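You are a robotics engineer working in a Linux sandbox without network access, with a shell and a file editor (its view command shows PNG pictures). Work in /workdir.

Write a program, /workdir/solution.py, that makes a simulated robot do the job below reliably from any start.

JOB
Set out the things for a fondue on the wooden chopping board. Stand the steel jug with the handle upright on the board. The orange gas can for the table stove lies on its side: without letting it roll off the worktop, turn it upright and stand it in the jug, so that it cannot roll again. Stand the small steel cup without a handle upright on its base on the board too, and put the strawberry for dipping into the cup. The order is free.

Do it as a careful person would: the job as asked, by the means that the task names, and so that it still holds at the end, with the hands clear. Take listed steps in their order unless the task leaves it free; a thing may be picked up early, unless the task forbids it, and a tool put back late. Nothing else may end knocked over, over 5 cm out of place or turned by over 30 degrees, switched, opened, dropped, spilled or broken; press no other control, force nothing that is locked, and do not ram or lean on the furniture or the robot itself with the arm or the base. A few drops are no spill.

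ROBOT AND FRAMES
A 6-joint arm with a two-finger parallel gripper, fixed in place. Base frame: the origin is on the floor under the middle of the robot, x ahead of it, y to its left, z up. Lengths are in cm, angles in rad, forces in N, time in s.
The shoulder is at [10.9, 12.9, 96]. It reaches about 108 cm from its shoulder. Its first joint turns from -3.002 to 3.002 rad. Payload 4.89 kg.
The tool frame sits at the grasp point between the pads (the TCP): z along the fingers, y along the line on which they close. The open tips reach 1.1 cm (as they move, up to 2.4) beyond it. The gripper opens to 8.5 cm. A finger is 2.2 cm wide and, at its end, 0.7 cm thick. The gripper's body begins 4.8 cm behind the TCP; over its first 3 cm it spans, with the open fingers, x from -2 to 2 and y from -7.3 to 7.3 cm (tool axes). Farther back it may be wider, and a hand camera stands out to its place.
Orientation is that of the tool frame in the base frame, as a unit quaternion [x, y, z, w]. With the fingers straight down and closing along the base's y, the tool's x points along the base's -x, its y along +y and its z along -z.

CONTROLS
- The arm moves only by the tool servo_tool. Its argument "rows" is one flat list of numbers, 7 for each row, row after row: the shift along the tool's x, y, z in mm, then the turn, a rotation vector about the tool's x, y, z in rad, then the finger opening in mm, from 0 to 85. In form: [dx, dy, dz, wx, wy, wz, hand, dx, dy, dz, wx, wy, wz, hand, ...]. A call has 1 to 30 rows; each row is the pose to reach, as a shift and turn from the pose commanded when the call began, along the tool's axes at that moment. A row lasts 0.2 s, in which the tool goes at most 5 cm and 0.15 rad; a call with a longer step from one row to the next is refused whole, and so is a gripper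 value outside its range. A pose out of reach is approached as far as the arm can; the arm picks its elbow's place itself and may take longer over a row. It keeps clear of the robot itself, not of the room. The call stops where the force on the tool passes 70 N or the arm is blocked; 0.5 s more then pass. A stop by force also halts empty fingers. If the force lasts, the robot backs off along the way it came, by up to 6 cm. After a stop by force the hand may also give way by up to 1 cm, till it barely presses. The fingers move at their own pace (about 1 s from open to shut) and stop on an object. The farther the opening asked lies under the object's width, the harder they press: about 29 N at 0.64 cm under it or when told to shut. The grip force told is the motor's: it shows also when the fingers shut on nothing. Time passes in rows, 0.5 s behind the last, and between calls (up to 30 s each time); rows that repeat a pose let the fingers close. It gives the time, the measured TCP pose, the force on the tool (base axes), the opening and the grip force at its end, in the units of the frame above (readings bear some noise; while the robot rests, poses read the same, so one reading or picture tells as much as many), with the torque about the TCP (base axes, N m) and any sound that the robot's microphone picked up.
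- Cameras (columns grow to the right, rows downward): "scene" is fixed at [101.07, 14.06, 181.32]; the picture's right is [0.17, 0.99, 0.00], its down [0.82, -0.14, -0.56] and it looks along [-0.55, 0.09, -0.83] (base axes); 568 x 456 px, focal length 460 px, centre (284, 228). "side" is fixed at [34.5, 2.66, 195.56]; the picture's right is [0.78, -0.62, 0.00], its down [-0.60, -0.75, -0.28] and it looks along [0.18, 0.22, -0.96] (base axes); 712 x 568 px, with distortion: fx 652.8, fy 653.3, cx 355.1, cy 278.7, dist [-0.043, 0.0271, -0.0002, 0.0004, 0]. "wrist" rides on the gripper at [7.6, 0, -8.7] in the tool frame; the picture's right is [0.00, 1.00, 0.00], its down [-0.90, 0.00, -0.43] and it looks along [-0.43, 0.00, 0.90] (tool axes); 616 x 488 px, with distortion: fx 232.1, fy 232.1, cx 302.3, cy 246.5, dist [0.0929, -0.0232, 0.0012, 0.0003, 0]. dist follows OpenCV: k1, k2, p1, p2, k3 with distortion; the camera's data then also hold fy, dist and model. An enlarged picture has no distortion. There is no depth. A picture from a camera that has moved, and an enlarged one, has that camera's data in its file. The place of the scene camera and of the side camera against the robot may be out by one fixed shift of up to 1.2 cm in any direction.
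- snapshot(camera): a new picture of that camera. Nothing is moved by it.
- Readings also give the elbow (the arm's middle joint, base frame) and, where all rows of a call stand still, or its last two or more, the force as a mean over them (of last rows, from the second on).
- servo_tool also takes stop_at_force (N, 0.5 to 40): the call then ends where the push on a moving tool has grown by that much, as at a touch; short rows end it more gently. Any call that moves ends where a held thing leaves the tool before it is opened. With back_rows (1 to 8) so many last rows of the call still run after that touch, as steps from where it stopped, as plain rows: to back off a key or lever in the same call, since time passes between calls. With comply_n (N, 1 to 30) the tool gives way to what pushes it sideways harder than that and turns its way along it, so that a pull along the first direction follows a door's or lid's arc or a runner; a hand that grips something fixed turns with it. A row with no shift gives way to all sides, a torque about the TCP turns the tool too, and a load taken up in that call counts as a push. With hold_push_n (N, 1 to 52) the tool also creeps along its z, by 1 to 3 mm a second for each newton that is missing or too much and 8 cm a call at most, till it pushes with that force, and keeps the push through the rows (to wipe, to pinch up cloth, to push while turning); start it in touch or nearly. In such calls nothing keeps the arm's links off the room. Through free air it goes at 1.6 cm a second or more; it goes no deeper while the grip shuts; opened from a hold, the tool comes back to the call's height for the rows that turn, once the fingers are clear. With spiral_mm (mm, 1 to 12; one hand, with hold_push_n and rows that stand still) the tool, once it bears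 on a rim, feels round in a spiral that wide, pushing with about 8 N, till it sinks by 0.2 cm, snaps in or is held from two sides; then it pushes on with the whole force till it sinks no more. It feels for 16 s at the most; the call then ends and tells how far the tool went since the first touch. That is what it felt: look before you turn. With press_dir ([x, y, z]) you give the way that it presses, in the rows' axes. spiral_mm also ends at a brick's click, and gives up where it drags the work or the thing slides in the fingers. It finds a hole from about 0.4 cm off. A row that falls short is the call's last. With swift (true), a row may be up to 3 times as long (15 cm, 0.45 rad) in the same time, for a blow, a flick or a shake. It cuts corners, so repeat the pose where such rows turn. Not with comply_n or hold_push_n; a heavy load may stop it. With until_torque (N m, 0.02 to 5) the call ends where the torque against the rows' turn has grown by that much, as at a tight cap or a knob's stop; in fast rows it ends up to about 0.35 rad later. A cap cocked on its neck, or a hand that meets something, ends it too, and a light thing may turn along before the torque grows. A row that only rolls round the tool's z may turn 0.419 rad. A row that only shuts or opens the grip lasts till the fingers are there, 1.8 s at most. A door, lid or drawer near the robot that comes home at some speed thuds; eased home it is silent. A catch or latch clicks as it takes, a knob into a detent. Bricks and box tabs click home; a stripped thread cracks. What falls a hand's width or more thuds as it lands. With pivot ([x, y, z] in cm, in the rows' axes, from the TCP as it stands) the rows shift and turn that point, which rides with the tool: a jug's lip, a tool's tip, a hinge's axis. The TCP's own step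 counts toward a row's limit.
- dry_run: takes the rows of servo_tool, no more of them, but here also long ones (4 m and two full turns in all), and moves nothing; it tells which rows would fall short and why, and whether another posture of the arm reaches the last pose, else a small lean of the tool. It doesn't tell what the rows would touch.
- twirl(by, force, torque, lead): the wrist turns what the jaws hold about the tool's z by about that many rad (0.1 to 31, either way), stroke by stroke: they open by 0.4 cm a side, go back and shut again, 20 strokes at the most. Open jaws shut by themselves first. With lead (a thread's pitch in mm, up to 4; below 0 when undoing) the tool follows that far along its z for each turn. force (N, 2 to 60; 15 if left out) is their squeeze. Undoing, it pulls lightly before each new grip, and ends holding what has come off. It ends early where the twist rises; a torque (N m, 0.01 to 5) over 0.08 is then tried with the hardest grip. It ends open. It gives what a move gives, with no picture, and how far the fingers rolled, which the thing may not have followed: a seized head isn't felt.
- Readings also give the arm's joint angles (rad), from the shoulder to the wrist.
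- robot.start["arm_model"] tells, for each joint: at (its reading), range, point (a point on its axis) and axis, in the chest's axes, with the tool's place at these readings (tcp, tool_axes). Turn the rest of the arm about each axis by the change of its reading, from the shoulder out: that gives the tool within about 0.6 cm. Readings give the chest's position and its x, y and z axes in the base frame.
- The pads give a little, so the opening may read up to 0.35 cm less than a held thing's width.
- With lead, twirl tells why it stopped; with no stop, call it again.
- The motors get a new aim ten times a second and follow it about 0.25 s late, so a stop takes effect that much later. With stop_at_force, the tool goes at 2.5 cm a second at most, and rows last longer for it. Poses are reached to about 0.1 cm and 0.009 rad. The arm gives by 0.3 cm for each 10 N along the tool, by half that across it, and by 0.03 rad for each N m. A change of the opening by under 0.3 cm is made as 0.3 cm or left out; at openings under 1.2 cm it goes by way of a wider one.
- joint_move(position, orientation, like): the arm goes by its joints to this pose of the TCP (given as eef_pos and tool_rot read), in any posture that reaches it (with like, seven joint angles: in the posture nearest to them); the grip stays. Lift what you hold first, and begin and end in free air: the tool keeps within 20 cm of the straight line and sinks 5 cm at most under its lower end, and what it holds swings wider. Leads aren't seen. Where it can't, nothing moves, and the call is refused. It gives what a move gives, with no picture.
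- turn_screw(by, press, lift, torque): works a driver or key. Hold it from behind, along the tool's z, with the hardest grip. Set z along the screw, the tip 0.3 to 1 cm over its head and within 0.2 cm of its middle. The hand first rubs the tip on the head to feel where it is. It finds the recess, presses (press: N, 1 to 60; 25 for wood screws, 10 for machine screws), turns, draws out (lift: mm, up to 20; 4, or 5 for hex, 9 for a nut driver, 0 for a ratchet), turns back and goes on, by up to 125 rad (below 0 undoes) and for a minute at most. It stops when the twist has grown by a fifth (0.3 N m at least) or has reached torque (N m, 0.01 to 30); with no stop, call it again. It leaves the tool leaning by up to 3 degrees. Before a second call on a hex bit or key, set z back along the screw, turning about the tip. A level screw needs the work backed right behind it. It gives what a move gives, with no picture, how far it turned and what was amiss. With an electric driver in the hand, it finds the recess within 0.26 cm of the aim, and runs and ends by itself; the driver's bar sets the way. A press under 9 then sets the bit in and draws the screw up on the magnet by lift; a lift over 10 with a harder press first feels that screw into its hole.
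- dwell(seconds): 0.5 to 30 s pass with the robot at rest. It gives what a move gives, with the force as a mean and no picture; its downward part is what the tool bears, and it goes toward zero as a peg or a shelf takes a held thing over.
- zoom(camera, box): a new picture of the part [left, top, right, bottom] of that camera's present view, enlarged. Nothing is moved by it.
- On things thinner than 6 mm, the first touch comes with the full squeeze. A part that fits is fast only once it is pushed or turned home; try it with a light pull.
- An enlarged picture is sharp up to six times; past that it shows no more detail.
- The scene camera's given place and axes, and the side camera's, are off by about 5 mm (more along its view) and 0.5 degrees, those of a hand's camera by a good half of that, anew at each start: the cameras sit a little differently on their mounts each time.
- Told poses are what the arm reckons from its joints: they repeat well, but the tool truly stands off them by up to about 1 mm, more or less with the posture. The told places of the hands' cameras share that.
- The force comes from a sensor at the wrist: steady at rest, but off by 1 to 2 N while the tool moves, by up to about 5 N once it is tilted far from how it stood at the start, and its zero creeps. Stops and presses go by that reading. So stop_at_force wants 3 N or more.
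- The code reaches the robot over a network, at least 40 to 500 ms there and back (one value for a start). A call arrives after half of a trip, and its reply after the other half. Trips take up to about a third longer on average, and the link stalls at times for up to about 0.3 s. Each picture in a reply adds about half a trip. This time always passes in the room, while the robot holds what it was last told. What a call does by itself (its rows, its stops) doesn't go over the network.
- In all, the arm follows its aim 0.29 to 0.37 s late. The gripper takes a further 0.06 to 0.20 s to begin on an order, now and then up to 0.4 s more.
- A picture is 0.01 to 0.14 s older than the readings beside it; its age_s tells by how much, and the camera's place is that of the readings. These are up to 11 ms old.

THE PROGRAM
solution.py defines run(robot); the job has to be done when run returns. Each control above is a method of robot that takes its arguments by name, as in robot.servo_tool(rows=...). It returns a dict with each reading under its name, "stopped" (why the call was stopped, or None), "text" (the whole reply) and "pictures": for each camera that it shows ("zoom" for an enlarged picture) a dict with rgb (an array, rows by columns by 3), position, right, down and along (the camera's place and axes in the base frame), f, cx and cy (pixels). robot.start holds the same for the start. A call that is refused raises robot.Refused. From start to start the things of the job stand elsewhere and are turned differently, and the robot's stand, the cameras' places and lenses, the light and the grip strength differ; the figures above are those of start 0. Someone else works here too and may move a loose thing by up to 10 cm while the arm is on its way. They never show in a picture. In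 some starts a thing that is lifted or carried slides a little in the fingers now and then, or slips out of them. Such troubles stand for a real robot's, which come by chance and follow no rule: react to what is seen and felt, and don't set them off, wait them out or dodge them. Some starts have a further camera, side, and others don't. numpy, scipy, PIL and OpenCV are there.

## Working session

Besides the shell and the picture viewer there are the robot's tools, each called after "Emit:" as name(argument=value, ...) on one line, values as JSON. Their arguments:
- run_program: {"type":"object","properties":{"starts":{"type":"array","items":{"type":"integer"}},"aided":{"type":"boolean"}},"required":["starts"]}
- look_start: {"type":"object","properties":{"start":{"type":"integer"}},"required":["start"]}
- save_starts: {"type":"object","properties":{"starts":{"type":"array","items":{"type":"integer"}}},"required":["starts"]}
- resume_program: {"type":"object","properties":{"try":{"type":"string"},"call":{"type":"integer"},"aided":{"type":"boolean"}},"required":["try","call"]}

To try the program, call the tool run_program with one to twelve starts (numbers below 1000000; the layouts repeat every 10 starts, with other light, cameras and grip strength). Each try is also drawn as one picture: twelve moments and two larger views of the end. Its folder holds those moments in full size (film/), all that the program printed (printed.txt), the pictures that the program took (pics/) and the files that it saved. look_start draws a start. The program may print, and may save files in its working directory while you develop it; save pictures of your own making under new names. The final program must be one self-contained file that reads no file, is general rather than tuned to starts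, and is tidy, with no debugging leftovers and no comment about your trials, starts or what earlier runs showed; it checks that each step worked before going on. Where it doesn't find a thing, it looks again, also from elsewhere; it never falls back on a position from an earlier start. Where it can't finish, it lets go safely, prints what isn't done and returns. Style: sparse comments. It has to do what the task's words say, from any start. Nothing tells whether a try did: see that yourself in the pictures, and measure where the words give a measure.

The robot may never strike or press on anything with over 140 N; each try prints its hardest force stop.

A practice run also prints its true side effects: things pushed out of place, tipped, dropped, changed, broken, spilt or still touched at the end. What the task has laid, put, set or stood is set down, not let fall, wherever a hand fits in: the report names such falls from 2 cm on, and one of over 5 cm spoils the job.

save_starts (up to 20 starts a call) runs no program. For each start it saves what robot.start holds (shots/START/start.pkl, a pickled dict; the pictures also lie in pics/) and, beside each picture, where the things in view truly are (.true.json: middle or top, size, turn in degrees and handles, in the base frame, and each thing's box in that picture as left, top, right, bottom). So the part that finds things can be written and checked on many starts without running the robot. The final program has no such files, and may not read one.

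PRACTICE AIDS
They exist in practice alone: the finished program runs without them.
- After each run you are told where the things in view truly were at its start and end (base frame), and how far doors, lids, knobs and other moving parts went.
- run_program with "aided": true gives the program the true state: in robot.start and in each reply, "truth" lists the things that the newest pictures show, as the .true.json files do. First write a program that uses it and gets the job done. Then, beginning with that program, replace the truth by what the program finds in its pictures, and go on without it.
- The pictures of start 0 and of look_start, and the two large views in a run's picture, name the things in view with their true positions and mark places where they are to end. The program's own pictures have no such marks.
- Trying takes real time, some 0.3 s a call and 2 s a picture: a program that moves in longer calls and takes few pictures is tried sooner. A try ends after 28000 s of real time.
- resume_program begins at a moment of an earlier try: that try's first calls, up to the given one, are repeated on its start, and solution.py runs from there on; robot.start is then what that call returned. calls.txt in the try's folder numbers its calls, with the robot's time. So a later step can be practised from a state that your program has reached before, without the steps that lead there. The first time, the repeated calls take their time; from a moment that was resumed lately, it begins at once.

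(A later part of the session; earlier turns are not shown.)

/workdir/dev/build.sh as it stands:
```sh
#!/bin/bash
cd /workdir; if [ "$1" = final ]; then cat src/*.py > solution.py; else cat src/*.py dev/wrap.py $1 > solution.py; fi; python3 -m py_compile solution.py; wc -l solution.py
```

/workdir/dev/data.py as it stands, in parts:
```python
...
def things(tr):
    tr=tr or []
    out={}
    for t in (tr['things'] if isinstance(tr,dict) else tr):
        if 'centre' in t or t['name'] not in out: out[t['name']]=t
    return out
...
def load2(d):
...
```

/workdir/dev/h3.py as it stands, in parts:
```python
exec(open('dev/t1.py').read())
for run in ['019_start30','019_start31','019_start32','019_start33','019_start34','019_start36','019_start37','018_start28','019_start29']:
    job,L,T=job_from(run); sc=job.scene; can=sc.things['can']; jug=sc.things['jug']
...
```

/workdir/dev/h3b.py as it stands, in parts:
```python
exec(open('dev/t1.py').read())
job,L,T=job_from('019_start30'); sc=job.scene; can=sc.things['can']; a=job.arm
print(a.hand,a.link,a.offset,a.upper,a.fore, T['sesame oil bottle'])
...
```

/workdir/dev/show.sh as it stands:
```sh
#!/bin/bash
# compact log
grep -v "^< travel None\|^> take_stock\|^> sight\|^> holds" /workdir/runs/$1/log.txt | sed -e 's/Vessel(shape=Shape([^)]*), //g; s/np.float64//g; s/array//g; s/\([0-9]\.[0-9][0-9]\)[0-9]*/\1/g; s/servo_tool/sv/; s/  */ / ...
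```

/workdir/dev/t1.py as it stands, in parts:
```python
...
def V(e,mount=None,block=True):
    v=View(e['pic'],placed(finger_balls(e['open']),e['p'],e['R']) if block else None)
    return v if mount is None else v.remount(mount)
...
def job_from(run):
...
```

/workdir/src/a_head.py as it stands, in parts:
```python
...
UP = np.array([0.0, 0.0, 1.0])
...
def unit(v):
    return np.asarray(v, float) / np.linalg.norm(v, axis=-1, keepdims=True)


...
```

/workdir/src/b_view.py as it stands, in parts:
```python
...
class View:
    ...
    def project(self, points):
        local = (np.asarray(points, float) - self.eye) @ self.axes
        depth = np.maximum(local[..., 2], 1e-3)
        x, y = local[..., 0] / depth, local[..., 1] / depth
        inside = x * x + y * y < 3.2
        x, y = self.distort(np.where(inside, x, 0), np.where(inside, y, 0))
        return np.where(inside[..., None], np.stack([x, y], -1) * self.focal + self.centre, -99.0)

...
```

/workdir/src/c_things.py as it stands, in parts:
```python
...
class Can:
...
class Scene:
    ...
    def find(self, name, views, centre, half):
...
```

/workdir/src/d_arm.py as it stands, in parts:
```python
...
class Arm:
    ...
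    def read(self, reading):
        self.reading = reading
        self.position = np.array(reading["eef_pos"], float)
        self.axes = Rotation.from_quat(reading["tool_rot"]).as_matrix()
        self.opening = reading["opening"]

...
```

```bash
cd /workdir; cat dev/data.py; dev/show.sh 019_start36 160 | head -150
```

```text
import pickle,glob,numpy as np
def things(tr):
    tr=tr or []
    out={}
    for t in (tr['things'] if isinstance(tr,dict) else tr):
        if 'centre' in t or t['name'] not in out: out[t['name']]=t
    return out
def load(s,run='007'):
    L=pickle.load(open(f'/workdir/runs/{run}_start{s}/log.pkl','rb')); T={}
    for e in L:
        for n,t in things(e['truth']).items():
            if n not in T or ('centre' in t and 'centre' not in T[n]): T[n]=t
    return L,T
def pos(t):
    c=np.array(t.get('centre',t.get('top')),float)
    if t['name']=='steel jug':
        y=np.radians(t['yaw']); c-=2.05*np.array([np.cos(y),np.sin(y),0])
    return c
def load2(d):
    import cv2
    L=pickle.load(open(glob.glob(f'/workdir/runs/{d}')[0]+'/log.pkl','rb')); T={}
    for e in L:
        e['pic']['rgb']=cv2.imdecode(e['pic']['rgb'],1)
        for n,t in things(e['truth']).items():
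            if n not in T or ('centre' in t and 'centre' not in T[n]): T[n]=t
    return L,T
 #1 sv 12 t 3.3 [42.09, 34.72, 135.02] op 8.53 0.0 F [-0.1, -0.3, 0.2] 
 #2 snapshot pic 0
 fit warmth [44.64, 37.45, 93.27, 2.83] 1.0
> travel [36.97, 36.7, 135.27, 0.87, 0.0] [w6 c1]
 #3 sv 3 t 5.3 [36.97, 36.64, 135.24] op 8.53 0.1 F [0.5, -0.4, -0.2] 
 #4 snapshot pic 1
> travel [48.82, 21.75, 135.27, 0.47, 0.0] [w9 c1]
 #5 sv 7 t 7.8 [48.77, 21.72, 135.23] op 8.53 0.0 F [-0.3, 0.5, -0.7] 
 #6 snapshot pic 2
> travel [53.9, 3.37, 135.27, 0.07, 0.0] [w13 c1]
 #7 sv 7 t 10.3 [54.0, 3.39, 135.27] op 8.53 0.2 F [0.4, 0.7, -0.1] 
 #8 snapshot pic 3
> travel [73.85, 4.76, 135.27, 0.07, 0.25] [w18 c1]
 #9 sv 7 t 12.8 [73.81, 4.81, 135.3] op 8.53 0.1 F [-1.0, 0.0, -0.5] 
 #10 snapshot pic 4
> travel [66.65, 30.8, 135.27, 0.47, 0.25] [w22 c1]
 #11 sv 9 t 15.7 [66.7, 30.77, 135.27] op 8.53 0.1 F [0.1, -0.8, -0.3] 
 #12 snapshot pic 5
> travel [49.87, 51.98, 135.27, 0.87, 0.25] [w27 c1]
 #13 sv 9 t 18.6 [49.85, 51.99, 135.32] op 8.53 0.0 F [0.1, -0.6, 0.0] 
 #14 snapshot pic 6
 fit shine [88.01, 28.39, 90.74] 0.87
 fit chill [59.97, 47.03, 93.28] 0.11
 fit shine [59.68, 47.13, 93.27] 0.06
 fit redness [65.61, 56.06, 94.12, 2.36, -0.01] 0.75
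 fit redness [67.12, 54.62, 94.12, 5.5, 0.01] 0.98
 fit redness [3.53, 54.63, 0.0, 0.0] 0.0
 fit shine [88.75, 8.72, 90.71] 0.6
 fit chill [20.13, 32.72, 93.27] 0.09
 fit shine [20.33, 32.62, 93.26] 0.1
< take_stock ({'jug': V([88.01 28.39 90.74] h45), 'can': Can(base=([60.54, 61.12, 94.06]), axis=([ 0.71, -0.7 , 0.01])), 'cup': V([88.75 8.72 90.71] hNone), 'be
> calibrate [w39 c5]
> travel [39.69, 32.5, 101.27, 0.79, 0.0] [w39 c5]
 #15 sv 13 t 26.2 [39.79, 32.56, 101.22] op 8.53 0.1 F [0.0, -0.2, -0.2] 
 #16 snapshot pic 7
 fit warmth [44.9, 37.2, 92.95, 2.82, 0.07, -0.21, 0.24, 0.0, -0.01, -0.0] 1.0
< calibrate (Board(centre=([44.9 , 37.2 , 92.95]), angle=(2.82)), ([ 0.07, -0.21, 0.24]), ([ 0. , -0.36, -0.03]))
 fit shine [88.07, 28.1, 90.47] 0.9
 fit chill [59.97, 46.74, 92.95] 0.12
 fit shine [59.78, 46.84, 92.95] 0.06
 fit redness [65.76, 55.85, 93.73, 2.36, 0.0] 0.8
 fit redness [67.28, 54.39, 93.71, 5.5, 0.01] 1.0
 fit redness [3.96, 54.69, 0.0, 0.0] 0.0
 fit shine [88.8, 8.45, 90.43] 0.63
 fit chill [20.25, 32.59, 92.95] 0.09
 fit shine [20.43, 32.47, 92.94] 0.1
< take_stock ({'jug': V([88.07 28.1 90.47] h45), 'can': Can(base=([60.73, 60.92, 93.65]), axis=([ 0.71, -0.71, 0.01])), 'cup': V([88.8 8.45 90.43] hNone), 'berr
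> home_in jug [w54 c9]
> travel [84.83, 24.86, 113.17, -0.79, 0.25] [w54 c9]
 #17 sv 15 t 34.2 [84.93, 24.79, 113.07] op 8.53 0.0 F [-0.9, 0.2, -0.9] 
 #18 sv 2 t 35.5 [84.84, 24.9, 113.16] op 8.53 0.2 F [-0.1, 0.4, -1.1] 
 #19 snapshot pic 8
 fit shine [88.13, 28.0, 90.49] 0.97
< sight (0.12, V([88.13 28. 90.49] h45))
> travel [84.89, 24.76, 106.69, -0.79, 0.25] [w66 c9]
 #20 sv 3 t 37.3 [84.87, 24.74, 106.68] op 8.53 0.0 F [-0.6, 0.6, -1.2] 
 #21 snapshot pic 9
 fit shine [88.12, 28.02, 90.51] 0.99
< sight (0.03, V([88.12 28.02 90.51] h45))
 #22 sv 2 t 39.6 [84.86, 24.74, 106.69] op 3.2 0.1 F [-0.3, 0.4, -1.2] 
 #23 sv 2 t 40.8 [84.86, 24.74, 106.69] op 3.2 0.1 F [-0.31, 0.41, -1.34] 
 #24 sv 11 5 t 43.9 [84.93, 24.81, 101.7] op 3.2 0.1 F [0.0, 1.2, -0.2] 
 #25 snapshot pic 10
 fit shine [88.16, 27.99, 90.53] 0.85
< sight (0.05, V([88.16 27.99 90.53] h45))
< home_in Grasp(pose=([ 84.88, 24.78, 101.71, -0.79, 0.25]), opening=3.2, width=0.8, depth=3.5, way=([0., 0., 1.]), final=True)
 #26 sv 2 t 46.0 [84.95, 24.82, 101.8] op 0.68 38.0 F [0.61, 1.05, 0.67] 
> take jug [w81 c9]
< holds True
 #27 sv 7 t 48.3 [84.91, 24.9, 106.71] op 0.65 39.0 F [0.0, 0.1, -2.2] 
< holds True
< take None
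> set_on_board [w86 c9]
> travel [52.47, 30.52, 106.64, 0.21, 0.25] [w86 c9]
 #28 sv 15 t 52.2 [52.48, 30.58, 106.6] op 0.61 38.0 F [0.6, -0.3, -0.9] 
< holds True
> lower [52.47, 30.52, 104.14, 0.21, 0.25] 2.5 [w94 c9]
 #29 sv 15 4.5 t 55.0 [52.53, 30.56, 104.66] op 0.61 38.1 F [0.1, -0.9, -0.1] stopped in row 11: the force on the tool 
< holds True
 #30 sv 7 4.5 t 56.4 [52.46, 30.51, 104.63] op 0.61 37.6 F [0.4, -0.6, -0.3] stopped in row 3: the force on the tool 
< holds True
 #31 sv 7 4.5 t 57.6 [52.47, 30.53, 104.65] op 0.61 37.5 F [1.3, -0.7, 0.0] stopped in row 3: the force on the tool 
< holds True
< lower None
> let_go [0.0, 0.0, 1.0] [w107 c9]
 #32 sv 2 t 59.5 [52.47, 30.52, 104.65] op 3.2 0.1 F [0.36, -0.61, -0.55] 
 #33 sv 6 t 61.5 [52.45, 30.51, 109.63] op 3.2 0.0 F [0.2, -0.5, -1.6] 
< let_go None
 #34 sv 3 t 63.0 [52.36, 30.45, 117.64] op 3.2 0.0 F [0.1, -0.6, -0.7] 
 #35 snapshot pic 11
 fit shine [62.05, 47.52, 90.45] 0.0
 fit chill [52.11, 34.7, 92.92] 0.81
 fit shine [52.09, 34.73, 92.94] 0.35
< sight (0.61, V([52.09 34.73 92.94] h102))
< set_on_board None
> home_in can [w118 c9]
> travel [70.65, 51.03, 105.19, -0.78, -0.44] [w118 c9]
 #36 sv 13 t 66.8 [70.69, 51.01, 105.2] op 8.47 0.0 F [0.9, -1.3, -0.1] 
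 #37 snapshot pic 12
 fit redness [65.75, 55.92, 93.66, 2.36, -0.0] 0.71
 fit redness [67.4, 54.3, 93.61, 5.5, 0.0] 0.88
 fit redness [69.39, 54.52, 0.0, 0.0] 0.0
< sight (0.17, Can(base=([60.83, 60.81, 93.58]), axis=([ 0.71, -0.7 , 0. ])))
> travel [70.78, 50.96, 100.62, -0.78, -0.45] [w127 c10]
 #38 sv 4 t 69.0 [70.82, 50.97, 100.67] op 8.47 0.0 F [0.9, -0.3, 1.0] 
 #39 snapshot pic 13
 fit redness [65.73, 56.0, 93.65, 2.36, -0.0] 0.78
 fit redness [67.42, 54.33, 93.6, 5.5, 0.01] 0.88
 fit redness [67.9, 54.8, 0.0, 0.0] 0.0
< sight (0.03, Can(base=([60.85, 60.83, 93.53]), axis=([ 0.71, -0.7 , 0.01])))
 #40 sv 2 t 70.7 [70.85, 51.02, 100.68] op 8.47 0.0 F [0.8, -0.8, 0.9] 
 #41 sv 2 t 71.9 [70.85, 51.04, 100.67] op 8.47 0.1 F [1.09, -0.87, 0.77] 
 #42 sv 16 5 t 76.0 [70.8, 50.98, 93.57] op 8.47 0.1 F [1.4, -0.7, 0.1] 
 #43 snapshot pic 14
 fit redness [65.56, 56.14, 93.7, 2.36, 0.0] 0.9
 fit redness [67.31, 54.39, 93.7, 5.5, 0.0] 0.96
< sight (0.16, Can(base=([60.75, 60.91, 93.67]), axis=([ 0.71, -0.71, 0. ])))
< home_in Grasp(pose=([70.8 , 50.99, 93.64, -0.78, -0.44]), opening=8.5, width=6.4, depth=5.5, way=([0., 0., 1.]), final=True)
 #44 sv 2 t 78.8 [70.8, 50.97, 93.59] op 6.32 38.9 F [1.28, -0.75, -0.04] 
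> take can [w146 c10]
< holds True
 #45 sv 8 t 81.3 [69.06, 49.23, 98.61] op 6.32 38.3 F [1.0, -0.8, -3.5] 
< holds True
< take None
> seek_jug [w151 c10]
> way_into_jug [w151 c10]
< way_into_jug [52.22, 34.67, 107.47, 0.01, 1.13]
> travel [45.15, 43.61, 121.67, 0.01, 1.13] [w151 c10]
 #46 sv 17 t 85.9 [45.14, 43.68, 121.61] op 6.32 37.0 F [0.3, -0.5, -5.3] 
< holds True
 #47 snapshot pic 15
> can_in_hand [w161 c10]
 fit redness [1.02, -0.15, 0.05, 0.0] 0.87
 fit redness [1.02, -0.16, 0.05, 0.0] 0.87
 fit redness [1.03, -0.13, 0.05, 0.0] 0.87
 fit redness [0.57, -0.52, 0.01, -0.0] 0.53
 fit redness [1.11, 0.07, 0.05, -0.01] 0.53
 fit redness [1.67, 0.55, 0.04, -0.0] 0.37
< can_in_hand Can(base=([12.03, 0.01, 7.15]), axis=([-0.85, 0. , -0.52]))
 fit shine [65.09, 21.73, 90.45] 0.0
 fit chill [52.49, 34.9, 92.93] 0.7
 fit shine [52.45, 34.58, 92.96] 0.71
< seek_jug Can(base=([12.03, 0.01, 7.15]), axis=([-0.85, 0. , -0.52]))
> way_into_jug [w162 c11]
< way_into_jug [52.23, 34.68, 107.34, -0.26, 1.02]
> travel [52.23, 34.68, 121.54, -0.26, 1.02] [w162 c11]
 #48 sv 9 t 89.0 [52.15, 34.65, 121.59] op 6.29 36.8 F [-0.5, 0.5, -5.1] 
< holds True
 #49 snapshot pic 16
> can_in_hand [w169 c11]
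```

```bash
cd /workdir; cat > dev/h5.py <<'EOF'
exec(open('dev/t1.py').read())
for run in ['019_start30','019_start31','019_start32','019_start36','019_start37','018_start28','019_start29']:
    t=time.time(); job,L,T=job_from(run); sc=job.scene
    print(run,'%.1fs'%(time.time()-t), sc.things['can'], [k for k in T if 'can' in k])
    name=[k for k in T if 'can' in k][0]
    out=[]
    for i,e in enumerate(L):
        tr=things(e['truth']).get(name)
        if i<7 or e['load']=='can' or tr is None or 'centre' not in tr or e['pic'].get('dist') is None: continue
        v=V(e,e['mount']); c=np.array(tr['centre'])
        px=v.project(c)
        if not (60<px[0]<560 and 40<px[1]<440): continue
        standing=c[2]>99
        known=Can(c-UP*9.25,UP) if standing else Can(c-9.25*unit([1,-1,0]),unit([1,-1,0]))
        sc.things['can']=known
        f=sc.find('can',[v],known.centre,13)
        out.append((i,'S' if standing else 'L',None if f is None else round(float(np.linalg.norm(f.centre-c)),2)))
    print('   ',out)
EOF
python3 dev/h5.py
```

```text
019_start30 4.0s Can(base=array([42.31, 61.37, 93.78]), axis=array([ 0.71, -0.7 ,  0.  ])) ['sea salt canister', 'honey canister']
    [(8, 'L', None), (9, 'L', None), (10, 'L', None), (11, 'L', None), (31, 'L', None), (40, 'L', None), (61, 'L', None), (68, 'L', None), (79, 'L', None), (89, 'L', 14.84), (101, 'L', None), (112, 'L', None), (125, 'L', None)]
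019_start31 3.4s Can(base=array([54.34, 53.03, 93.68]), axis=array([ 0.71, -0.71,  0.  ])) ['sea salt canister']
    [(8, 'L', None), (9, 'L', None), (10, 'L', None), (39, 'L', None), (43, 'L', None)]
019_start32 2.9s Can(base=array([42.95, 71.69, 93.62]), axis=array([ 0.71, -0.71,  0.01])) ['sea salt canister']
    [(8, 'L', None), (18, 'L', None)]
019_start36 2.6s Can(base=array([60.73, 60.92, 93.65]), axis=array([ 0.71, -0.71,  0.01])) ['sea salt canister']
    [(8, 'L', None), (9, 'L', None), (10, 'L', None), (18, 'L', None)]
019_start37 2.7s Can(base=array([43.49, 62.52, 93.62]), axis=array([ 0.71, -0.7 ,  0.01])) ['sea salt canister']
    [(8, 'L', None), (9, 'L', None), (10, 'L', None), (18, 'L', None), (21, 'L', None), (28, 'L', None)]
018_start28 2.7s Can(base=array([35.1 , 61.28, 93.57]), axis=array([ 0.71, -0.71,  0.01])) ['sea salt canister']
    [(8, 'L', None), (18, 'L', None), (19, 'L', None)]
019_start29 2.9s Can(base=array([54.78, 67.04, 93.79]), axis=array([ 0.7 , -0.71,  0.01])) ['sea salt canister']
    [(8, 'L', 31.33), (9, 'L', None)]
```

```bash
cd /workdir; python3 - <<'EOF'
exec(open('dev/t1.py').read())
L,T=load2('019_start36'); print(list(T))
EOF
sed -i "s/\[k for k in T if 'can' in k\]/[k for k in T if 'gas' in k]/g" dev/h5.py; python3 dev/h5.py
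```

```text
['steel jug', 'chopping board', 'butane cartridge', 'jug', 'steel cup', 'strawberry', 'sesame oil bottle', 'sea salt canister', 'soy sauce bottle', 'steel mixing bowl', 'corn starch box']
019_start30 5.1s Can(base=array([42.31, 61.37, 93.78]), axis=array([ 0.71, -0.7 ,  0.  ])) []Traceback (most recent call last):
  File "/workdir/dev/h5.py", line 5, in <module>
    name=[k for k in T if 'gas' in k][0]
         ~~~~~~~~~~~~~~~~~~~~~~~~~~~~^^^
IndexError: list index out of range
```

```bash
cd /workdir; sed -i "s/if 'gas' in k/if 'butane' in k/g" dev/h5.py; python3 dev/h5.py
```

```text
019_start30 4.6s Can(base=array([42.31, 61.37, 93.78]), axis=array([ 0.71, -0.7 ,  0.  ])) ['butane cartridge']
    [(13, 'L', 0.07), (14, 'L', 0.17), (15, 'L', 0.16), (16, 'L', 0.18), (17, 'L', 0.16), (18, 'L', 0.19), (19, 'L', 0.18), (20, 'L', 0.17), (21, 'L', 0.19), (22, 'L', 0.16), (23, 'L', 0.15), (24, 'L', 0.16), (25, 'L', 0.15), (26, 'L', 0.2), (27, 'L', 0.16), (28, 'L', 0.21), (29, 'L', 0.15), (30, 'L', 0.14), (32, 'L', 0.15), (33, 'L', 0.17), (34, 'L', 0.15), (35, 'L', 0.2), (36, 'L', 0.16), (37, 'L', 0.13), (43, 'L', 0.26), (51, 'L', 0.04), (52, 'L', 0.43), (53, 'L', 0.12), (54, 'L', 0.16), (55, 'L', 0.09), (56, 'L', 0.19), (57, 'L', 0.2), (58, 'L', 0.15), (61, 'L', 0.13), (62, 'L', 0.14), (64, 'L', 0.17), (65, 'L', 0.05), (68, 'L', 0.17), (69, 'L', 0.15), (70, 'L', 0.16), (71, 'L', 0.19), (72, 'L', 0.06), (73, 'L', 0.06), (76, 'L', 0.22), (77, 'L', 0.16), (78, 'L', 0.1), (80, 'L', 0.13), (81, 'L', 0.15), (82, 'L', 0.08), (83, 'L', 0.08), (84, 'L', 0.09), (85, 'L', 0.17), (86, 'L', 0.17), (89, 'L', 0.17), (90, 'L', 0.17), (91, 'L', 0.18), (92, 'L', 0.19), (93, 'L', 0.17), (94, 'L', 0.15), (97, 'L', 0.07), (98, 'L', 0.17), (99, 'L', 0.07), (101, 'L', 0.16), (102, 'L',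 0.16), (103, 'L', 0.17), (104, 'L', 0.17), (105, 'L', 0.15), (106, 'L', 0.15), (109, 'L', 0.18), (110, 'L', 0.08), (111, 'L', 0.16), (113, 'L', 0.16), (114, 'L', 0.19), (115, 'L', 0.08), (116, 'L', 0.19), (117, 'L', 0.18), (118, 'L', 0.1), (121, 'L', 0.17), (122, 'L', 0.15), (125, 'L', 0.16), (126, 'L', 0.18), (127, 'L', 0.17), (128, 'L', 0.11), (129, 'L', 0.19), (130, 'L', 0.13)]
019_start31 3.6s Can(base=array([54.34, 53.03, 93.68]), axis=array([ 0.71, -0.71,  0.  ])) ['butane cartridge']
    [(11, 'L', 0.04), (12, 'L', 0.11), (13, 'L', 0.15), (14, 'L', 0.19), (15, 'L', 0.1), (16, 'L', 0.1), (17, 'L', 0.04), (18, 'L', 0.08), (19, 'L', 0.13), (20, 'L', 0.08), (21, 'L', 0.11), (22, 'L', 0.12), (23, 'L', 0.11), (24, 'L', 0.09), (25, 'L', 0.21), (27, 'L', 0.03), (28, 'L', 0.06), (33, 'L', 0.12), (34, 'L', 0.06), (35, 'L', 0.11), (37, 'L', 0.05), (38, 'L', 0.09), (42, 'L', 0.1), (50, 'L', None), (51, 'L', None), (52, 'L', None), (53, 'L', None), (54, 'L', None), (55, 'L', 0.13), (56, 'L', 0.06), (57, 'L', 0.09), (58, 'L', 0.08), (59, 'L', 0.17), (60, 'L', 0.09), (61, 'L', 0.02), (63, 'L', 0.08), (64, 'L', 0.11), (65, 'L', 0.13), (66, 'L', 0.11), (67, 'L', 0.1), (68, 'L', 0.19), (69, 'L', 0.09), (70, 'L', 0.19), (72, 'L', 0.06), (73, 'L', 0.13), (74, 'L', 0.11), (75, 'L', 0.1), (76, 'L', 0.12), (79, 'S', 0.18), (80, 'S', 0.21)]
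019_start32 3.4s Can(base=array([42.95, 71.69, 93.62]), axis=array([ 0.71, -0.71,  0.01])) ['butane cartridge']
    [(8, 'L', 0.11), (11, 'L', 0.18), (12, 'L', 0.07), (13, 'L', 0.08), (14, 'L', 0.11), (17, 'S', 0.32), (21, 'S', None), (34, 'S', None), (35, 'S', 0.35)]
019_start36 3.6s Can(base=array([60.73, 60.92, 93.65]), axis=array([ 0.71, -0.71,  0.01])) ['butane cartridge']
    [(11, 'L', 0.15), (12, 'L', 0.14), (13, 'L', 0.16), (14, 'L', 0.09), (17, 'S', 0.29), (21, 'S', 16.85), (29, 'S', None), (30, 'S', None), (31, 'S', None), (32, 'S', None), (33, 'S', None), (34, 'S', 0.53), (35, 'S', 0.27)]
019_start37 3.1s Can(base=array([43.49, 62.52, 93.62]), axis=array([ 0.71, -0.7 ,  0.01])) ['butane cartridge']
    [(11, 'L', 0.06), (12, 'L', 0.04), (13, 'L', 0.05), (14, 'L', 0.08), (17, 'S', 0.17), (21, 'S', None), (29, 'S', None), (30, 'S', None), (31, 'S', None), (32, 'S', None), (33, 'S', None), (34, 'S', None), (35, 'S', 0.19)]
018_start28 3.4s Can(base=array([35.1 , 61.28, 93.57]), axis=array([ 0.71, -0.71,  0.01])) ['butane cartridge']
    [(8, 'L', 0.31), (9, 'L', None), (11, 'L', 0.06), (12, 'L', 0.11), (13, 'L', 0.12), (14, 'L', 0.05), (17, 'S', 0.3), (21, 'S', None), (34, 'S', None), (35, 'S', 0.36)]
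019_start29 3.6s Can(base=array([54.78, 67.04, 93.79]), axis=array([ 0.7 , -0.71,  0.01])) ['butane cartridge']
    [(11, 'L', 0.17), (12, 'L', 0.1), (13, 'L', 0.47), (14, 'L', 0.32), (15, 'L', 0.23), (17, 'L', 0.21), (18, 'L', 0.31), (19, 'L', 0.09), (20, 'L', 0.1), (21, 'L', 0.1), (24, 'S', 0.12), (28, 'S', 18.4), (36, 'S', None), (37, 'S', None), (38, 'S', None), (39, 'S', None), (40, 'S', None), (41, 'S', 0.4), (42, 'S', 0.11)]
```

```bash
cd /workdir; dev/build.sh
```

```text
1661 solution.py
```

Emit:
run_program(starts=[30,33,34,38,39,40,41,45], aided=true)

```text
start 30: the program ran to its end; ended at 235 s after 133 calls; force stops 0; side effects: none; picture: runs/021_start30/film.png
truly, at the start (base frame, cm): steel jug middle [71.0, 30.1, 96.5], turned 45.0 degrees; chopping board top [37.0, 32.8, 92.9], turned -37.0 degrees; butane cartridge middle [48.9, 54.9, 93.7], turned 45.0 degrees; jug top [69.6, 28.6, 90.9], turned 45.0 degrees; steel cup middle [76.4, 8.5, 94.4], turned 56.0 degrees; strawberry middle [65.9, 3.6, 91.5], turned -56.0 degrees
truly, at the end (base frame, cm): steel jug middle [37.3, 40.3, 99.0], turned 135.0 degrees; chopping board top [37.0, 32.8, 92.9], turned -37.0 degrees; butane cartridge middle [38.7, 39.0, 102.6], turned 80.0 degrees; jug top [38.7, 38.8, 93.4], turned 135.0 degrees; steel cup middle [46.6, 25.7, 96.9], turned 56.0 degrees; strawberry middle [46.8, 25.6, 94.4], turned -54.0 degrees; chopping board middle [37.0, 32.8, 91.7], turned -37.0 degrees; sesame oil bottle middle [65.3, 49.8, 102.0], turned -106.0 degrees
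truly, parts that move: top island spatula drawer slides from 0 (shut) to 610 (open) mm: 0 at the start, 0 to 0 on the way, 0 at the end
Setback: the can is not in the fingers.

start 33: the program ran to its end; ended at 404 s after 258 calls; force stops 0; side effects: none; picture: runs/021_start33/film.png
truly, at the start (base frame, cm): steel jug middle [73.8, 30.3, 96.5], turned -144.0 degrees; chopping board top [31.1, 35.9, 92.9], turned -43.0 degrees; butane cartridge middle [51.3, 46.1, 93.7], turned 45.0 degrees; jug top [75.5, 31.6, 90.9], turned -144.0 degrees; steel cup middle [83.3, 20.3, 94.4], turned 148.0 degrees; strawberry middle [57.7, 5.8, 91.5], turned 125.0 degrees; chopping board middle [31.1, 35.9, 91.7], turned -43.0 degrees
truly, at the end (base frame, cm): steel jug middle [32.0, 41.7, 99.0], turned -145.0 degrees; chopping board top [31.1, 35.9, 92.9], turned -43.0 degrees; butane cartridge middle [49.7, 43.5, 93.7], turned 46.0 degrees; jug top [33.7, 42.9, 93.4], turned -145.0 degrees; steel cup middle [39.6, 27.8, 96.9], turned 128.0 degrees; strawberry middle [39.4, 28.1, 94.4], turned 130.0 degrees
Setback: the can is not in the fingers.
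Setback: no room to grasp the can.
Setback: the cup is not in the fingers.
Setback: no room to grasp the can.
Setback: no room to grasp the can.
Setback: no room to grasp the can.
Setback: no room to grasp the can.
Not done: the gas can is not standing in the jug.

start 34: the program crashed; ended at 449 s after 242 calls; force stops 0; side effects: jug tipped; picture: runs/021_start34/film.png
truly, at the start (base frame, cm): steel jug middle [71.6, 21.6, 96.5], turned 141.0 degrees; chopping board top [33.0, 36.4, 92.9], turned -33.0 degrees; butane cartridge middle [52.9, 54.6, 93.7], turned 45.0 degrees; steel cup middle [66.4, 8.6, 94.4], turned 126.0 degrees; strawberry middle [50.1, -2.8, 91.5], turned -125.0 degrees
truly, at the end (base frame, cm): steel jug middle [68.8, 31.8, 94.0], turned 174.0 degrees; chopping board top [33.0, 36.4, 92.9], turned -33.0 degrees; butane cartridge middle [52.9, 54.6, 93.7], turned 45.0 degrees; jug top [70.2, 26.1, 94.6], turned 174.0 degrees; steel cup middle [42.9, 30.0, 96.9], turned 126.0 degrees; strawberry middle [43.1, 29.8, 94.4], turned -93.0 degrees; chopping board middle [33.0, 36.4, 91.7], turned -33.0 degrees
Setback: the jug is not in the fingers.
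Setback: no room to grasp the jug.
Setback: the cup did not come to rest where it should.
Setback: the cup is not in the fingers.
Setback: no room to grasp the jug.
Setback: no room to grasp the jug.
Setback: no room to grasp the jug.
Setback: no room to grasp the jug.
Traceback (most recent call last):
  File "solution.py", line 1657, in run
    try: _run(_Robot(robot))
         ~~~~^^^^^^^^^^^^^^^
  File "solution.py", line 1604, in run
    job.carry_out()
    ~~~~~~~~~~~~~^^
  File "solution.py", line 1580, in carry_out
    self.survey()
    ~~~~~~~~~~~^^
  File "solution.py", line 1142, in survey
    views += [self.overview(azimuth, radius + 2 * shift, height, tilt) for azimuth, radius, tilt in stops]
              ~~~~~~~~~~~~~^^^^^^^^^^^^^^^^^^^^^^^^^^^^^^^^^^^^^^^^^^^
  File "solution.py", line 1090, in overview
    return self.arm.look()
           ~~~~~~~~~~~~~^^
  File "solution.py", line 965, in look
    picture = self.robot.snapshot(camera="wrist")["pictures"]["wrist"]
              ~~~~~~~~~~~~~~~~~~~^^^^^^^^^^^^^^^^
  File "solution.py", line 1621, in call
    if s.n > 450 or _tm.time() - s.t0 > 1400: raise RuntimeError('watchdog')
                                              ^^^^^^^^^^^^^^^^^^^^^^^^^^^^^^
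RuntimeError: watchdog

start 38: the program ran to its end; ended at 196 s after 115 calls; force stops 0; side effects: none; picture: runs/021_start38/film.png
truly, at the start (base frame, cm): steel jug middle [63.7, 29.8, 96.5], turned 45.0 degrees; chopping board top [30.0, 33.0, 92.9], turned -37.0 degrees; butane cartridge middle [41.6, 54.7, 93.7], turned 45.0 degrees; jug top [62.3, 28.4, 90.9], turned 45.0 degrees; steel cup middle [67.2, 13.6, 94.4], turned -10.0 degrees; strawberry middle [53.1, -5.4, 91.5], turned 46.0 degrees; chopping board middle [30.0, 33.0, 91.7], turned -37.0 degrees
truly, at the end (base frame, cm): steel jug middle [32.5, 39.6, 99.0], turned -7.0 degrees; chopping board top [30.0, 33.0, 92.9], turned -37.0 degrees; butane cartridge middle [30.5, 39.8, 102.6], turned 32.0 degrees; jug top [30.4, 39.8, 93.4], turned -7.0 degrees; steel cup middle [39.5, 25.7, 96.9], turned -8.0 degrees; strawberry middle [40.1, 25.7, 94.4], turned 49.0 degrees; chopping board middle [30.0, 33.0, 91.7], turned -37.0 degrees; sesame oil bottle middle [58.0, 49.6, 102.0], turned -106.0 degrees; soy sauce bottle middle [68.6, 47.5, 100.5], turned -100.0 degrees

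start 39: the program ran to its end; ended at 205 s after 115 calls; force stops 0; side effects: none; picture: runs/021_start39/film.png
truly, at the start (base frame, cm): steel jug middle [88.5, 16.0, 96.5], turned -26.0 degrees; chopping board top [40.8, 34.7, 92.9], turned -22.0 degrees; butane cartridge middle [61.5, 60.5, 93.7], turned 45.0 degrees; jug top [86.7, 16.9, 90.9], turned -26.0 degrees; steel cup middle [67.7, 4.9, 94.4], turned -47.0 degrees; strawberry middle [78.9, -7.2, 91.5], turned -70.0 degrees
truly, at the end (base frame, cm): steel jug middle [41.4, 40.8, 99.0], turned -25.0 degrees; chopping board top [40.8, 34.7, 92.9], turned -22.0 degrees; butane cartridge middle [39.5, 41.8, 102.6], turned 120.0 degrees; jug top [39.5, 41.7, 93.4], turned -25.0 degrees; steel cup middle [51.8, 30.3, 96.9], turned -52.0 degrees; strawberry middle [52.0, 30.1, 94.4], turned -68.0 degrees; chopping board middle [40.8, 34.7, 91.7], turned -22.0 degrees
truly, parts that move: top island spatula drawer slides from 0 (shut) to 610 (open) mm: 0 at the start, 0 to 0 on the way, 0 at the end

start 40: the program ran to its end; ended at 204 s after 113 calls; force stops 0; side effects: none; picture: runs/021_start40/film.png
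truly, at the start (base frame, cm): steel jug middle [71.0, 30.0, 96.5], turned 45.0 degrees; chopping board top [37.1, 32.8, 92.9], turned -37.0 degrees; butane cartridge middle [48.9, 54.9, 93.7], turned 45.0 degrees; jug top [69.6, 28.6, 90.9], turned 45.0 degrees; steel cup middle [76.4, 8.5, 94.4], turned 56.0 degrees; strawberry middle [65.9, 3.6, 91.5], turned -56.0 degrees; chopping board middle [37.1, 32.8, 91.7], turned -37.0 degrees
truly, at the end (base frame, cm): steel jug middle [37.3, 40.2, 99.0], turned 133.0 degrees; chopping board top [37.1, 32.8, 92.9], turned -37.0 degrees; butane cartridge middle [38.7, 38.8, 102.6], turned 106.0 degrees; jug top [38.7, 38.7, 93.4], turned 133.0 degrees; steel cup middle [46.5, 25.5, 96.9], turned 56.0 degrees; strawberry middle [47.3, 25.3, 94.4], turned -50.0 degrees; chopping board middle [37.1, 32.8, 91.7], turned -37.0 degrees; sesame oil bottle middle [65.3, 49.8, 102.0], turned -106.0 degrees
truly, parts that move: top island spatula drawer slides from 0 (shut) to 610 (open) mm: 0 at the start, 0 to 0 on the way, 0 at the end

start 41: the program ran to its end; ended at 200 s after 109 calls; force stops 0; side effects: none; picture: runs/021_start41/film.png
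truly, at the start (base frame, cm): steel jug middle [83.1, 21.6, 96.5], turned 45.0 degrees; chopping board top [39.7, 31.2, 92.9], turned -38.0 degrees; butane cartridge middle [61.0, 46.5, 93.7], turned 45.0 degrees; jug top [81.7, 20.2, 90.9], turned 45.0 degrees; steel cup middle [67.2, 10.4, 94.4], turned 33.0 degrees; strawberry middle [83.8, 2.6, 91.5], turned -90.0 degrees
truly, at the end (base frame, cm): steel jug middle [40.7, 38.9, 99.0], turned 106.0 degrees; chopping board top [39.7, 31.2, 92.9], turned -38.0 degrees; butane cartridge middle [41.1, 37.0, 102.6], turned -165.0 degrees; jug top [41.2, 36.9, 93.4], turned 106.0 degrees; steel cup middle [48.8, 23.6, 96.9], turned 35.0 degrees; strawberry middle [49.0, 23.5, 94.4], turned -70.0 degrees; chopping board middle [39.7, 31.2, 91.7], turned -38.0 degrees; sesame oil bottle middle [77.4, 41.4, 102.0], turned -106.0 degrees
truly, parts that move: top island spatula drawer slides from 0 (shut) to 610 (open) mm: 0 at the start, 0 to 0 on the way, 0 at the end

start 45: the program crashed; ended at 194 s after 94 calls; force stops 0; side effects: cup tipped; picture: runs/021_start45/film.png
truly, at the start (base frame, cm): steel jug middle [71.7, 30.7, 96.5], turned 45.0 degrees; chopping board top [32.4, 37.3, 92.9], turned 130.0 degrees; butane cartridge middle [49.5, 55.6, 93.7], turned 45.0 degrees; jug top [70.2, 29.2, 90.9], turned 45.0 degrees; steel cup middle [71.8, -0.7, 94.4], turned -58.0 degrees; strawberry middle [60.8, -2.9, 91.5], turned -92.0 degrees
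truly, at the end (base frame, cm): steel jug middle [36.3, 42.8, 99.0], turned -21.0 degrees; chopping board top [32.4, 37.3, 92.9], turned 130.0 degrees; butane cartridge middle [34.5, 43.6, 102.6], turned 101.0 degrees; jug top [34.4, 43.6, 93.4], turned -21.0 degrees; steel cup middle [66.8, -3.7, 93.6], turned -16.0 degrees; strawberry middle [60.8, -2.9, 91.5], turned -92.0 degrees; steel mixing bowl middle [53.2, 68.8, 94.3], turned -45.0 degrees; sesame oil bottle middle [66.0, 50.4, 102.0], turned -106.0 degrees
Setback: no clear way for the hand.
Setback: no clear way for the hand.
Setback: the cup is not in the fingers.
Traceback (most recent call last):
  File "solution.py", line 1657, in run
    try: _run(_Robot(robot))
         ~~~~^^^^^^^^^^^^^^^
  File "solution.py", line 1604, in run
    job.carry_out()
    ~~~~~~~~~~~~~^^
  File "solution.py", line 1580, in carry_out
    self.survey()
    ~~~~~~~~~~~^^
  File "solution.py", line 1143, in survey
    self.take_stock(views)
    ~~~~~~~~~~~~~~~^^^^^^^
  File "solution.py", line 1635, in g
    try: r = f(s, *a, **k)
             ~^^^^^^^^^^^^
  File "solution.py", line 1153, in take_stock
    self.note(name, self.scene.find(name, views, middle, 60), views)
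                    ~~~~~~~~~~~~~~~^^^^^^^^^^^^^^^^^^^^^^^^^
  File "solution.py", line 717, in find
    found = self.find_berry(views, Map(centre, half))
  File "solution.py", line 803, in find_berry
    if cup is not None and any(cup.shows_red(view) for view in views):
                           ~~~^^^^^^^^^^^^^^^^^^^^^^^^^^^^^^^^^^^^^^^
  File "solution.py", line 803, in <genexpr>
    if cup is not None and any(cup.shows_red(view) for view in views):
                               ^^^^^^^^^^^^^
AttributeError: 'Tipped' object has no attribute 'shows_red'
```

```bash
cd /workdir; for s in 30 33 34 45; do echo "=== $s"; grep -v "fit " runs/021_start$s/log.txt | grep -n -B9 -A3 "holds False\|SETBACK" | grep -v "^--$" | cut -c1-210 | head -70; done
```

```text
=== 30
105-  #43 snapshot pic 14
106-< sight (0.10296054875277698, Can(base=array([42.41, 61.38, 93.77]), axis=array([ 0.71, -0.71, -0.  ])))
107-< home_in Grasp(pose=array([52.35, 51.5 , 93.67, -0.78, -0.35]), opening=8.5, widths=(5.85, 6.95), depth=5.5, way=array([0., 0., 1.]), final=True)
108-  #44 servo_tool 2  t 80.4 [52.35, 51.47, 93.65] op 6.35 37.3 F [-0.85, 0.68, -0.43]  
109-> take can [w184 c11]
110-> holds [w184 c11]
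111-< holds True
112-  #45 servo_tool 8  t 83.0 [50.69, 49.62, 99.44] op 0.0 23.7 F [-0.8, 0.5, 10.4] stopped in row 8: the held thing left th 
113-> holds [w191 c11]
114:< holds False
115:< take SETBACK the can is not in the fingers
116-> recover [w191 c11]
117-> holds [w191 c11]
118:< holds False
119-  #46 servo_tool 25 8 t 84.2 [50.62, 49.63, 100.61] op 0.0 31.2 F [-1.0, 0.7, -1.1] stopped in row 4: the held thing left th 
120-< recover None
121-> travel [32.48, 42.42, 135.12, 1.01, 0.0] [w195 c11]
322-  #123 snapshot pic 41
323-< sight (0.013280480011169955, V([46.64 25.63 93.08] hNone))
324-  #124 servo_tool 2  t 220.5 [46.66, 25.63, 105.24] op 2.85 1.0 F [-0.3, -0.6, 0.3]  
325-  #125 servo_tool 18 3 t 224.8 [46.62, 25.63, 100.36] op 2.85 1.1 F [-0.3, -0.9, 0.4]  
326-  #126 servo_tool 4  t 226.4 [46.61, 25.63, 100.36] op 3.04 0.0 F [-0.37, -0.88, 0.31]  
327-  #127 servo_tool 2  t 228.5 [46.62, 25.63, 100.36] op 2.85 0.1 F [-0.44, -0.85, 0.33]  
328-  #128 servo_tool 9  t 231.0 [46.6, 25.62, 107.78] op 2.85 0.1 F [-0.5, -0.8, -0.3]  
329-> holds [w471 c20]
330-  #129 snapshot pic 42
331:< holds False
332-< put_into_cup None
333-> review cup berry [w473 c20]
334-> travel [46.64, 25.63, 124.62, 0.56, 0.0] [w473 c20]
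=== 33
107-  #45 snapshot pic 14
108-< sight (0.09184317409252293, Can(base=array([44.85, 52.65, 93.77]), axis=array([ 0.7 , -0.71, -0.  ])))
109-< home_in Grasp(pose=array([54.75, 42.67, 93.66, -0.79, -0.55]), opening=8.5, widths=(5.85, 6.95), depth=5.5, way=array([0., 0., 1.]), final=True)
110-  #46 servo_tool 2  t 84.0 [54.76, 42.65, 93.69] op 6.36 39.0 F [-0.53, -0.97, 1.7]  
111-> take can [w204 c11]
112-> holds [w204 c11]
113-< holds True
114-  #47 servo_tool 8  t 86.9 [55.97, 43.67, 99.48] op 0.24 5.9 F [0.2, 1.9, 6.7] stopped in row 8: the held thing left th 
115-> holds [w211 c11]
116:< holds False
117:< take SETBACK the can is not in the fingers
118-> recover [w211 c11]
119-> holds [w211 c11]
120:< holds False
121-  #48 servo_tool 25 8 t 88.2 [55.9, 43.79, 100.69] op 0.0 30.1 F [-0.2, -0.1, 0.7] stopped in row 4: the held thing left th 
122-< recover None
123-> travel [25.9, 45.88, 134.89, 1.16, 0.0] [w215 c11]
142-< travel None
143-  #59 snapshot pic 19
144-> travel [33.85, 64.23, 134.89, 1.16, 0.25] [w249 c11]
145-  #60 servo_tool 11  t 107.0 [33.73, 64.16, 134.87] op 8.52 0.1 F [0.3, -0.9, -0.1]  
146-< travel None
147-  #61 snapshot pic 20
148-> take_stock [w256 c11]
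149-< take_stock ({'jug': V([33.68 43.08 92.96] h216), 'can': Can(base=array([43.02, 49.96, 93.65]), axis=array([ 0.73, -0.69,  0.  ])), 'cup': V([83.43 20.31 90.45] hNone), 'berry': Berry(centre=array([57.48, 
150-> home_in can [w261 c15]
151:< home_in SETBACK no room to grasp the can
152-> recover [w261 c16]
153-  #62 servo_tool 2 8 t 113.0 [33.74, 64.16, 134.87] op 8.52 0.1 F [0.0, -0.7, 0.4]  
154-< recover None
198-  #82 snapshot pic 29
199-< sight (0.06504193032158384, V([83.39 20.3  90.53] hNone))
200-< home_in Grasp(pose=array([83.37, 20.32, 97.48,  0.26,  0.  ]), opening=8.5, widths=(6.2, 7.5), depth=1.9000000000000001, way=array([0., 0., 1.]), final=True)
201-  #83 servo_tool 2  t 145.2 [83.42, 20.35, 97.46] op 7.12 39.1 F [-0.14, -0.07, 0.49]  
202-> take cup [w333 c21]
203-> holds [w333 c21]
204-< holds True
205-  #84 servo_tool 7  t 146.9 [83.44, 20.33, 102.44] op 5.44 1.0 F [-0.6, -0.6, 0.0] stopped in row 7: the held thing left th 
206-> holds [w337 c21]
207:< holds False
208:< take SETBACK the cup is not in the fingers
209-> recover [w337 c21]
210-> holds [w337 c21]
211:< holds False
212-  #85 servo_tool 23 8 t 152.3 [83.42, 20.34, 113.08] op 0.0 32.3 F [-0.3, -0.4, -0.7]  
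213-< recover None
214-> travel [29.4, 41.92, 134.89, 1.06, 0.0] [w343 c21]
351-  #152 snapshot pic 50
352-< sight (0.07541724855067276, V([39.62 27.85 92.91] hNone))
353-  #153 servo_tool 2  t 247.9 [39.68, 27.89, 105.14] op 2.81 0.3 F [-0.3, -0.4, -0.1]  
354-  #154 servo_tool 18 3 t 252.3 [39.61, 27.85, 100.15] op 2.81 0.2 F [0.3, -0.6, 0.1]  
355-  #155 servo_tool 4  t 253.8 [39.61, 27.85, 100.15] op 3.17 0.1 F [-0.07, -0.49, 0.22]  
356-  #156 servo_tool 2  t 255.2 [39.62, 27.85, 100.15] op 2.64 0.1 F [-0.03, -0.38, 0.29]  
357-  #157 servo_tool 9  t 257.8 [39.59, 27.82, 107.64] op 2.64 0.1 F [-0.2, -0.5, -0.9]  
358-> holds [w543 c27]
359-  #158 snapshot pic 51
360:< holds False
361-< put_into_cup None
362-> review cup berry [w544 c27]
363-> travel [42.97, 30.63, 124.39, 0.69, 0.0] [w544 c27]
364-  #159 servo_tool 7  t 260.1 [43.0, 30.73, 124.34] op 8.52 0.0 F [-0.2, -0.7, -0.4]  
365-< travel None
366-  #160 snapshot pic 52
367-> sight cup [w548 c27]
368-< sight (0.13093638482299405, V([39.54 27.95 92.88] hNone))
369-> sight berry [w549 c27]
370-< sight (2.135095040822581, Berry(centre=array([39.54, 27.95, 94.68]), angle=0.0))
371-< review None
372-> home_in can [w549 c27]
373:< home_in SETBACK no room to grasp the can
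=== 34
63-  #28 servo_tool 7  t 50.3 [76.46, 17.09, 105.6] op 0.57 38.8 F [-0.5, 0.1, -1.3]  
64-  #29 servo_tool 2  t 51.5 [76.44, 17.05, 105.74] op 0.57 39.1 F [-0.2, -0.4, -0.7]  
65-> holds [w118 c10]
66-< holds True
67-< take None
68-> set_on_board [w118 c10]
69-> travel [36.97, 39.81, 105.59, 0.79, 0.0] [w118 c10]
70-  #30 servo_tool 25  t 53.9 [68.29, 21.84, 107.13] op 0.0 33.2 F [0.5, -0.5, 0.0] stopped in row 8: the held thing left th 
71-> holds [w123 c10]
72:< holds False
73:< travel SETBACK the jug is not in the fingers
74:< set_on_board SETBACK the jug is not in the fingers
75-> recover [w123 c10]
76-> holds [w123 c10]
77:< holds False
78-  #31 servo_tool 16 8 t 57.9 [68.28, 21.83, 114.58] op 0.0 32.9 F [-0.3, 0.3, 0.0]  
79-< recover None
80-> travel [27.2, 45.28, 135.08, 1.13, 0.0] [w142 c10]
99-< travel None
100-  #42 snapshot pic 15
101-> travel [35.69, 63.39, 135.08, 1.13, 0.25] [w206 c10]
102-  #43 servo_tool 11  t 76.9 [35.67, 63.39, 135.11] op 8.53 0.1 F [0.2, 0.2, 0.3]  
103-< travel None
104-  #44 snapshot pic 16
105-> take_stock [w214 c10]
106-< take_stock ({'jug': Tipped(shape=Shape(rim=4.65, foot=4.3, height=12.0), centre=array([70.49, 31.59, 94.88]), up=array([0.05, 0.99, 0.1 ]), roll=np.float64(-0.5609822964973806)), 'can': Can(base=array([46
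107-> home_in jug [w221 c17]
108:< home_in SETBACK no room to grasp the jug
109-> recover [w221 c17]
110-  #45 servo_tool 2 8 t 85.4 [35.69, 63.37, 135.11] op 8.53 0.2 F [0.3, 0.2, 0.2]  
111-< recover None
175-  #71 servo_tool 15 4.5 t 138.7 [43.04, 29.86, 99.18] op 6.64 38.6 F [-0.6, -0.4, -0.4]  
176-> holds [w404 c28]
177-< holds True
178-  #72 servo_tool 2 4.5 t 139.9 [43.02, 29.96, 99.13] op 6.64 38.9 F [0.1, 0.4, -0.4]  
179-> holds [w408 c28]
180-< holds True
181-  #73 servo_tool 2 4.5 t 141.1 [43.02, 29.95, 99.12] op 6.64 38.7 F [0.3, -0.1, -0.2]  
182-> holds [w412 c28]
183-< holds True
184:< lower SETBACK the cup did not come to rest where it should
185:< set_on_board SETBACK the cup did not come to rest where it should
186-> recover [w412 c28]
187-> holds [w412 c28]
188-< holds True
253-< holds True
254-  #103 servo_tool 7  t 207.7 [66.4, 8.65, 102.57] op 6.59 39.7 F [0.6, -0.2, -0.9]  
255-> holds [w623 c38]
256-< holds True
257-< take None
258-> set_on_board [w623 c38]
259-> travel [43.04, 29.94, 102.56, 0.26, 0.0] [w623 c38]
260-  #104 servo_tool 23  t 214.6 [43.12, 29.7, 103.23] op 0.0 23.1 F [-0.2, -0.8, 2.0] stopped in row 23: the held thing left t 
261-> holds [w648 c38]
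262:< holds False
263:< travel SETBACK the cup is not in the fingers
264:< set_on_board SETBACK the cup is not in the fingers
265-> recover [w648 c38]
266-> holds [w648 c38]
267:< holds False
268-  #105 servo_tool 24 8 t 220.2 [43.13, 29.65, 114.49] op 0.0 23.8 F [-0.2, -0.3, 0.0]  
269-< recover None
270-> travel [27.2, 45.28, 135.08, 1.13, 0.0] [w668 c38]
290-< travel None
291-  #117 snapshot pic 39
292-> travel [35.69, 63.39, 135.08, 1.13, 0.25] [w719 c38]
293-  #118 servo_tool 11  t 239.1 [35.68, 63.42, 135.16] op 8.53 0.0 F [1.1, -0.7, -0.3]  
294-< travel None
295-  #119 snapshot pic 40
296-> take_stock [w730 c38]
=== 45
141-> holds [w264 c12]
142-< holds True
143-< lower None
144-> let_go [-0.85, -0.23, 0.48] [w264 c12]
145-  #54 servo_tool 2  t 119.9 [34.55, 43.68, 107.72] op 8.53 0.0 F [-2.11, 1.95, -0.9]  
146-  #55 servo_tool 8  t 122.4 [28.67, 42.06, 111.09] op 8.53 0.0 F [-1.8, 1.8, -0.8]  
147-< let_go None
148-> review jug can [w268 c12]
149-> travel [34.42, 43.64, 124.41, 0.99, 0.0] [w268 c12]
150:< travel SETBACK no clear way for the hand
151:< review SETBACK no clear way for the hand
152-> recover [w268 c12]
153-  #56 servo_tool 8 8 t 124.9 [28.59, 42.12, 114.45] op 8.53 0.1 F [-2.1, 1.5, -0.5]  
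154-< recover None
155-> travel [26.21, 45.74, 134.91, 1.16, 0.0] [w271 c12]
156:< travel SETBACK no clear way for the hand
157-> recover [w271 c12]
158-  #57 servo_tool 2 8 t 126.2 [28.59, 42.13, 114.44] op 8.53 0.2 F [-2.2, 1.9, -0.9]  
159-< recover None
210-< holds True
211-  #80 servo_tool 7  t 166.9 [71.79, -0.67, 102.5] op 6.97 34.4 F [0.1, -0.4, -0.8]  
212-> holds [w337 c16]
213-< holds True
214-< take None
215-> set_on_board [w337 c16]
216-> travel [40.04, 28.06, 102.4, 0.52, 0.0] [w337 c16]
217-  #81 servo_tool 25  t 169.3 [64.28, 6.12, 102.51] op 0.91 1.1 F [0.1, -0.1, -0.2] stopped in row 8: the held thing left th 
218-> holds [w342 c17]
219:< holds False
220:< travel SETBACK the cup is not in the fingers
221:< set_on_board SETBACK the cup is not in the fingers
222-> recover [w342 c17]
223-> holds [w342 c17]
224:< holds False
225-  #82 servo_tool 25 8 t 175.1 [64.27, 6.16, 114.39] op 0.0 20.0 F [0.3, -0.3, -0.4]  
226-< recover None
227-> travel [29.69, 41.76, 134.91, 1.06, 0.0] [w354 c17]
```

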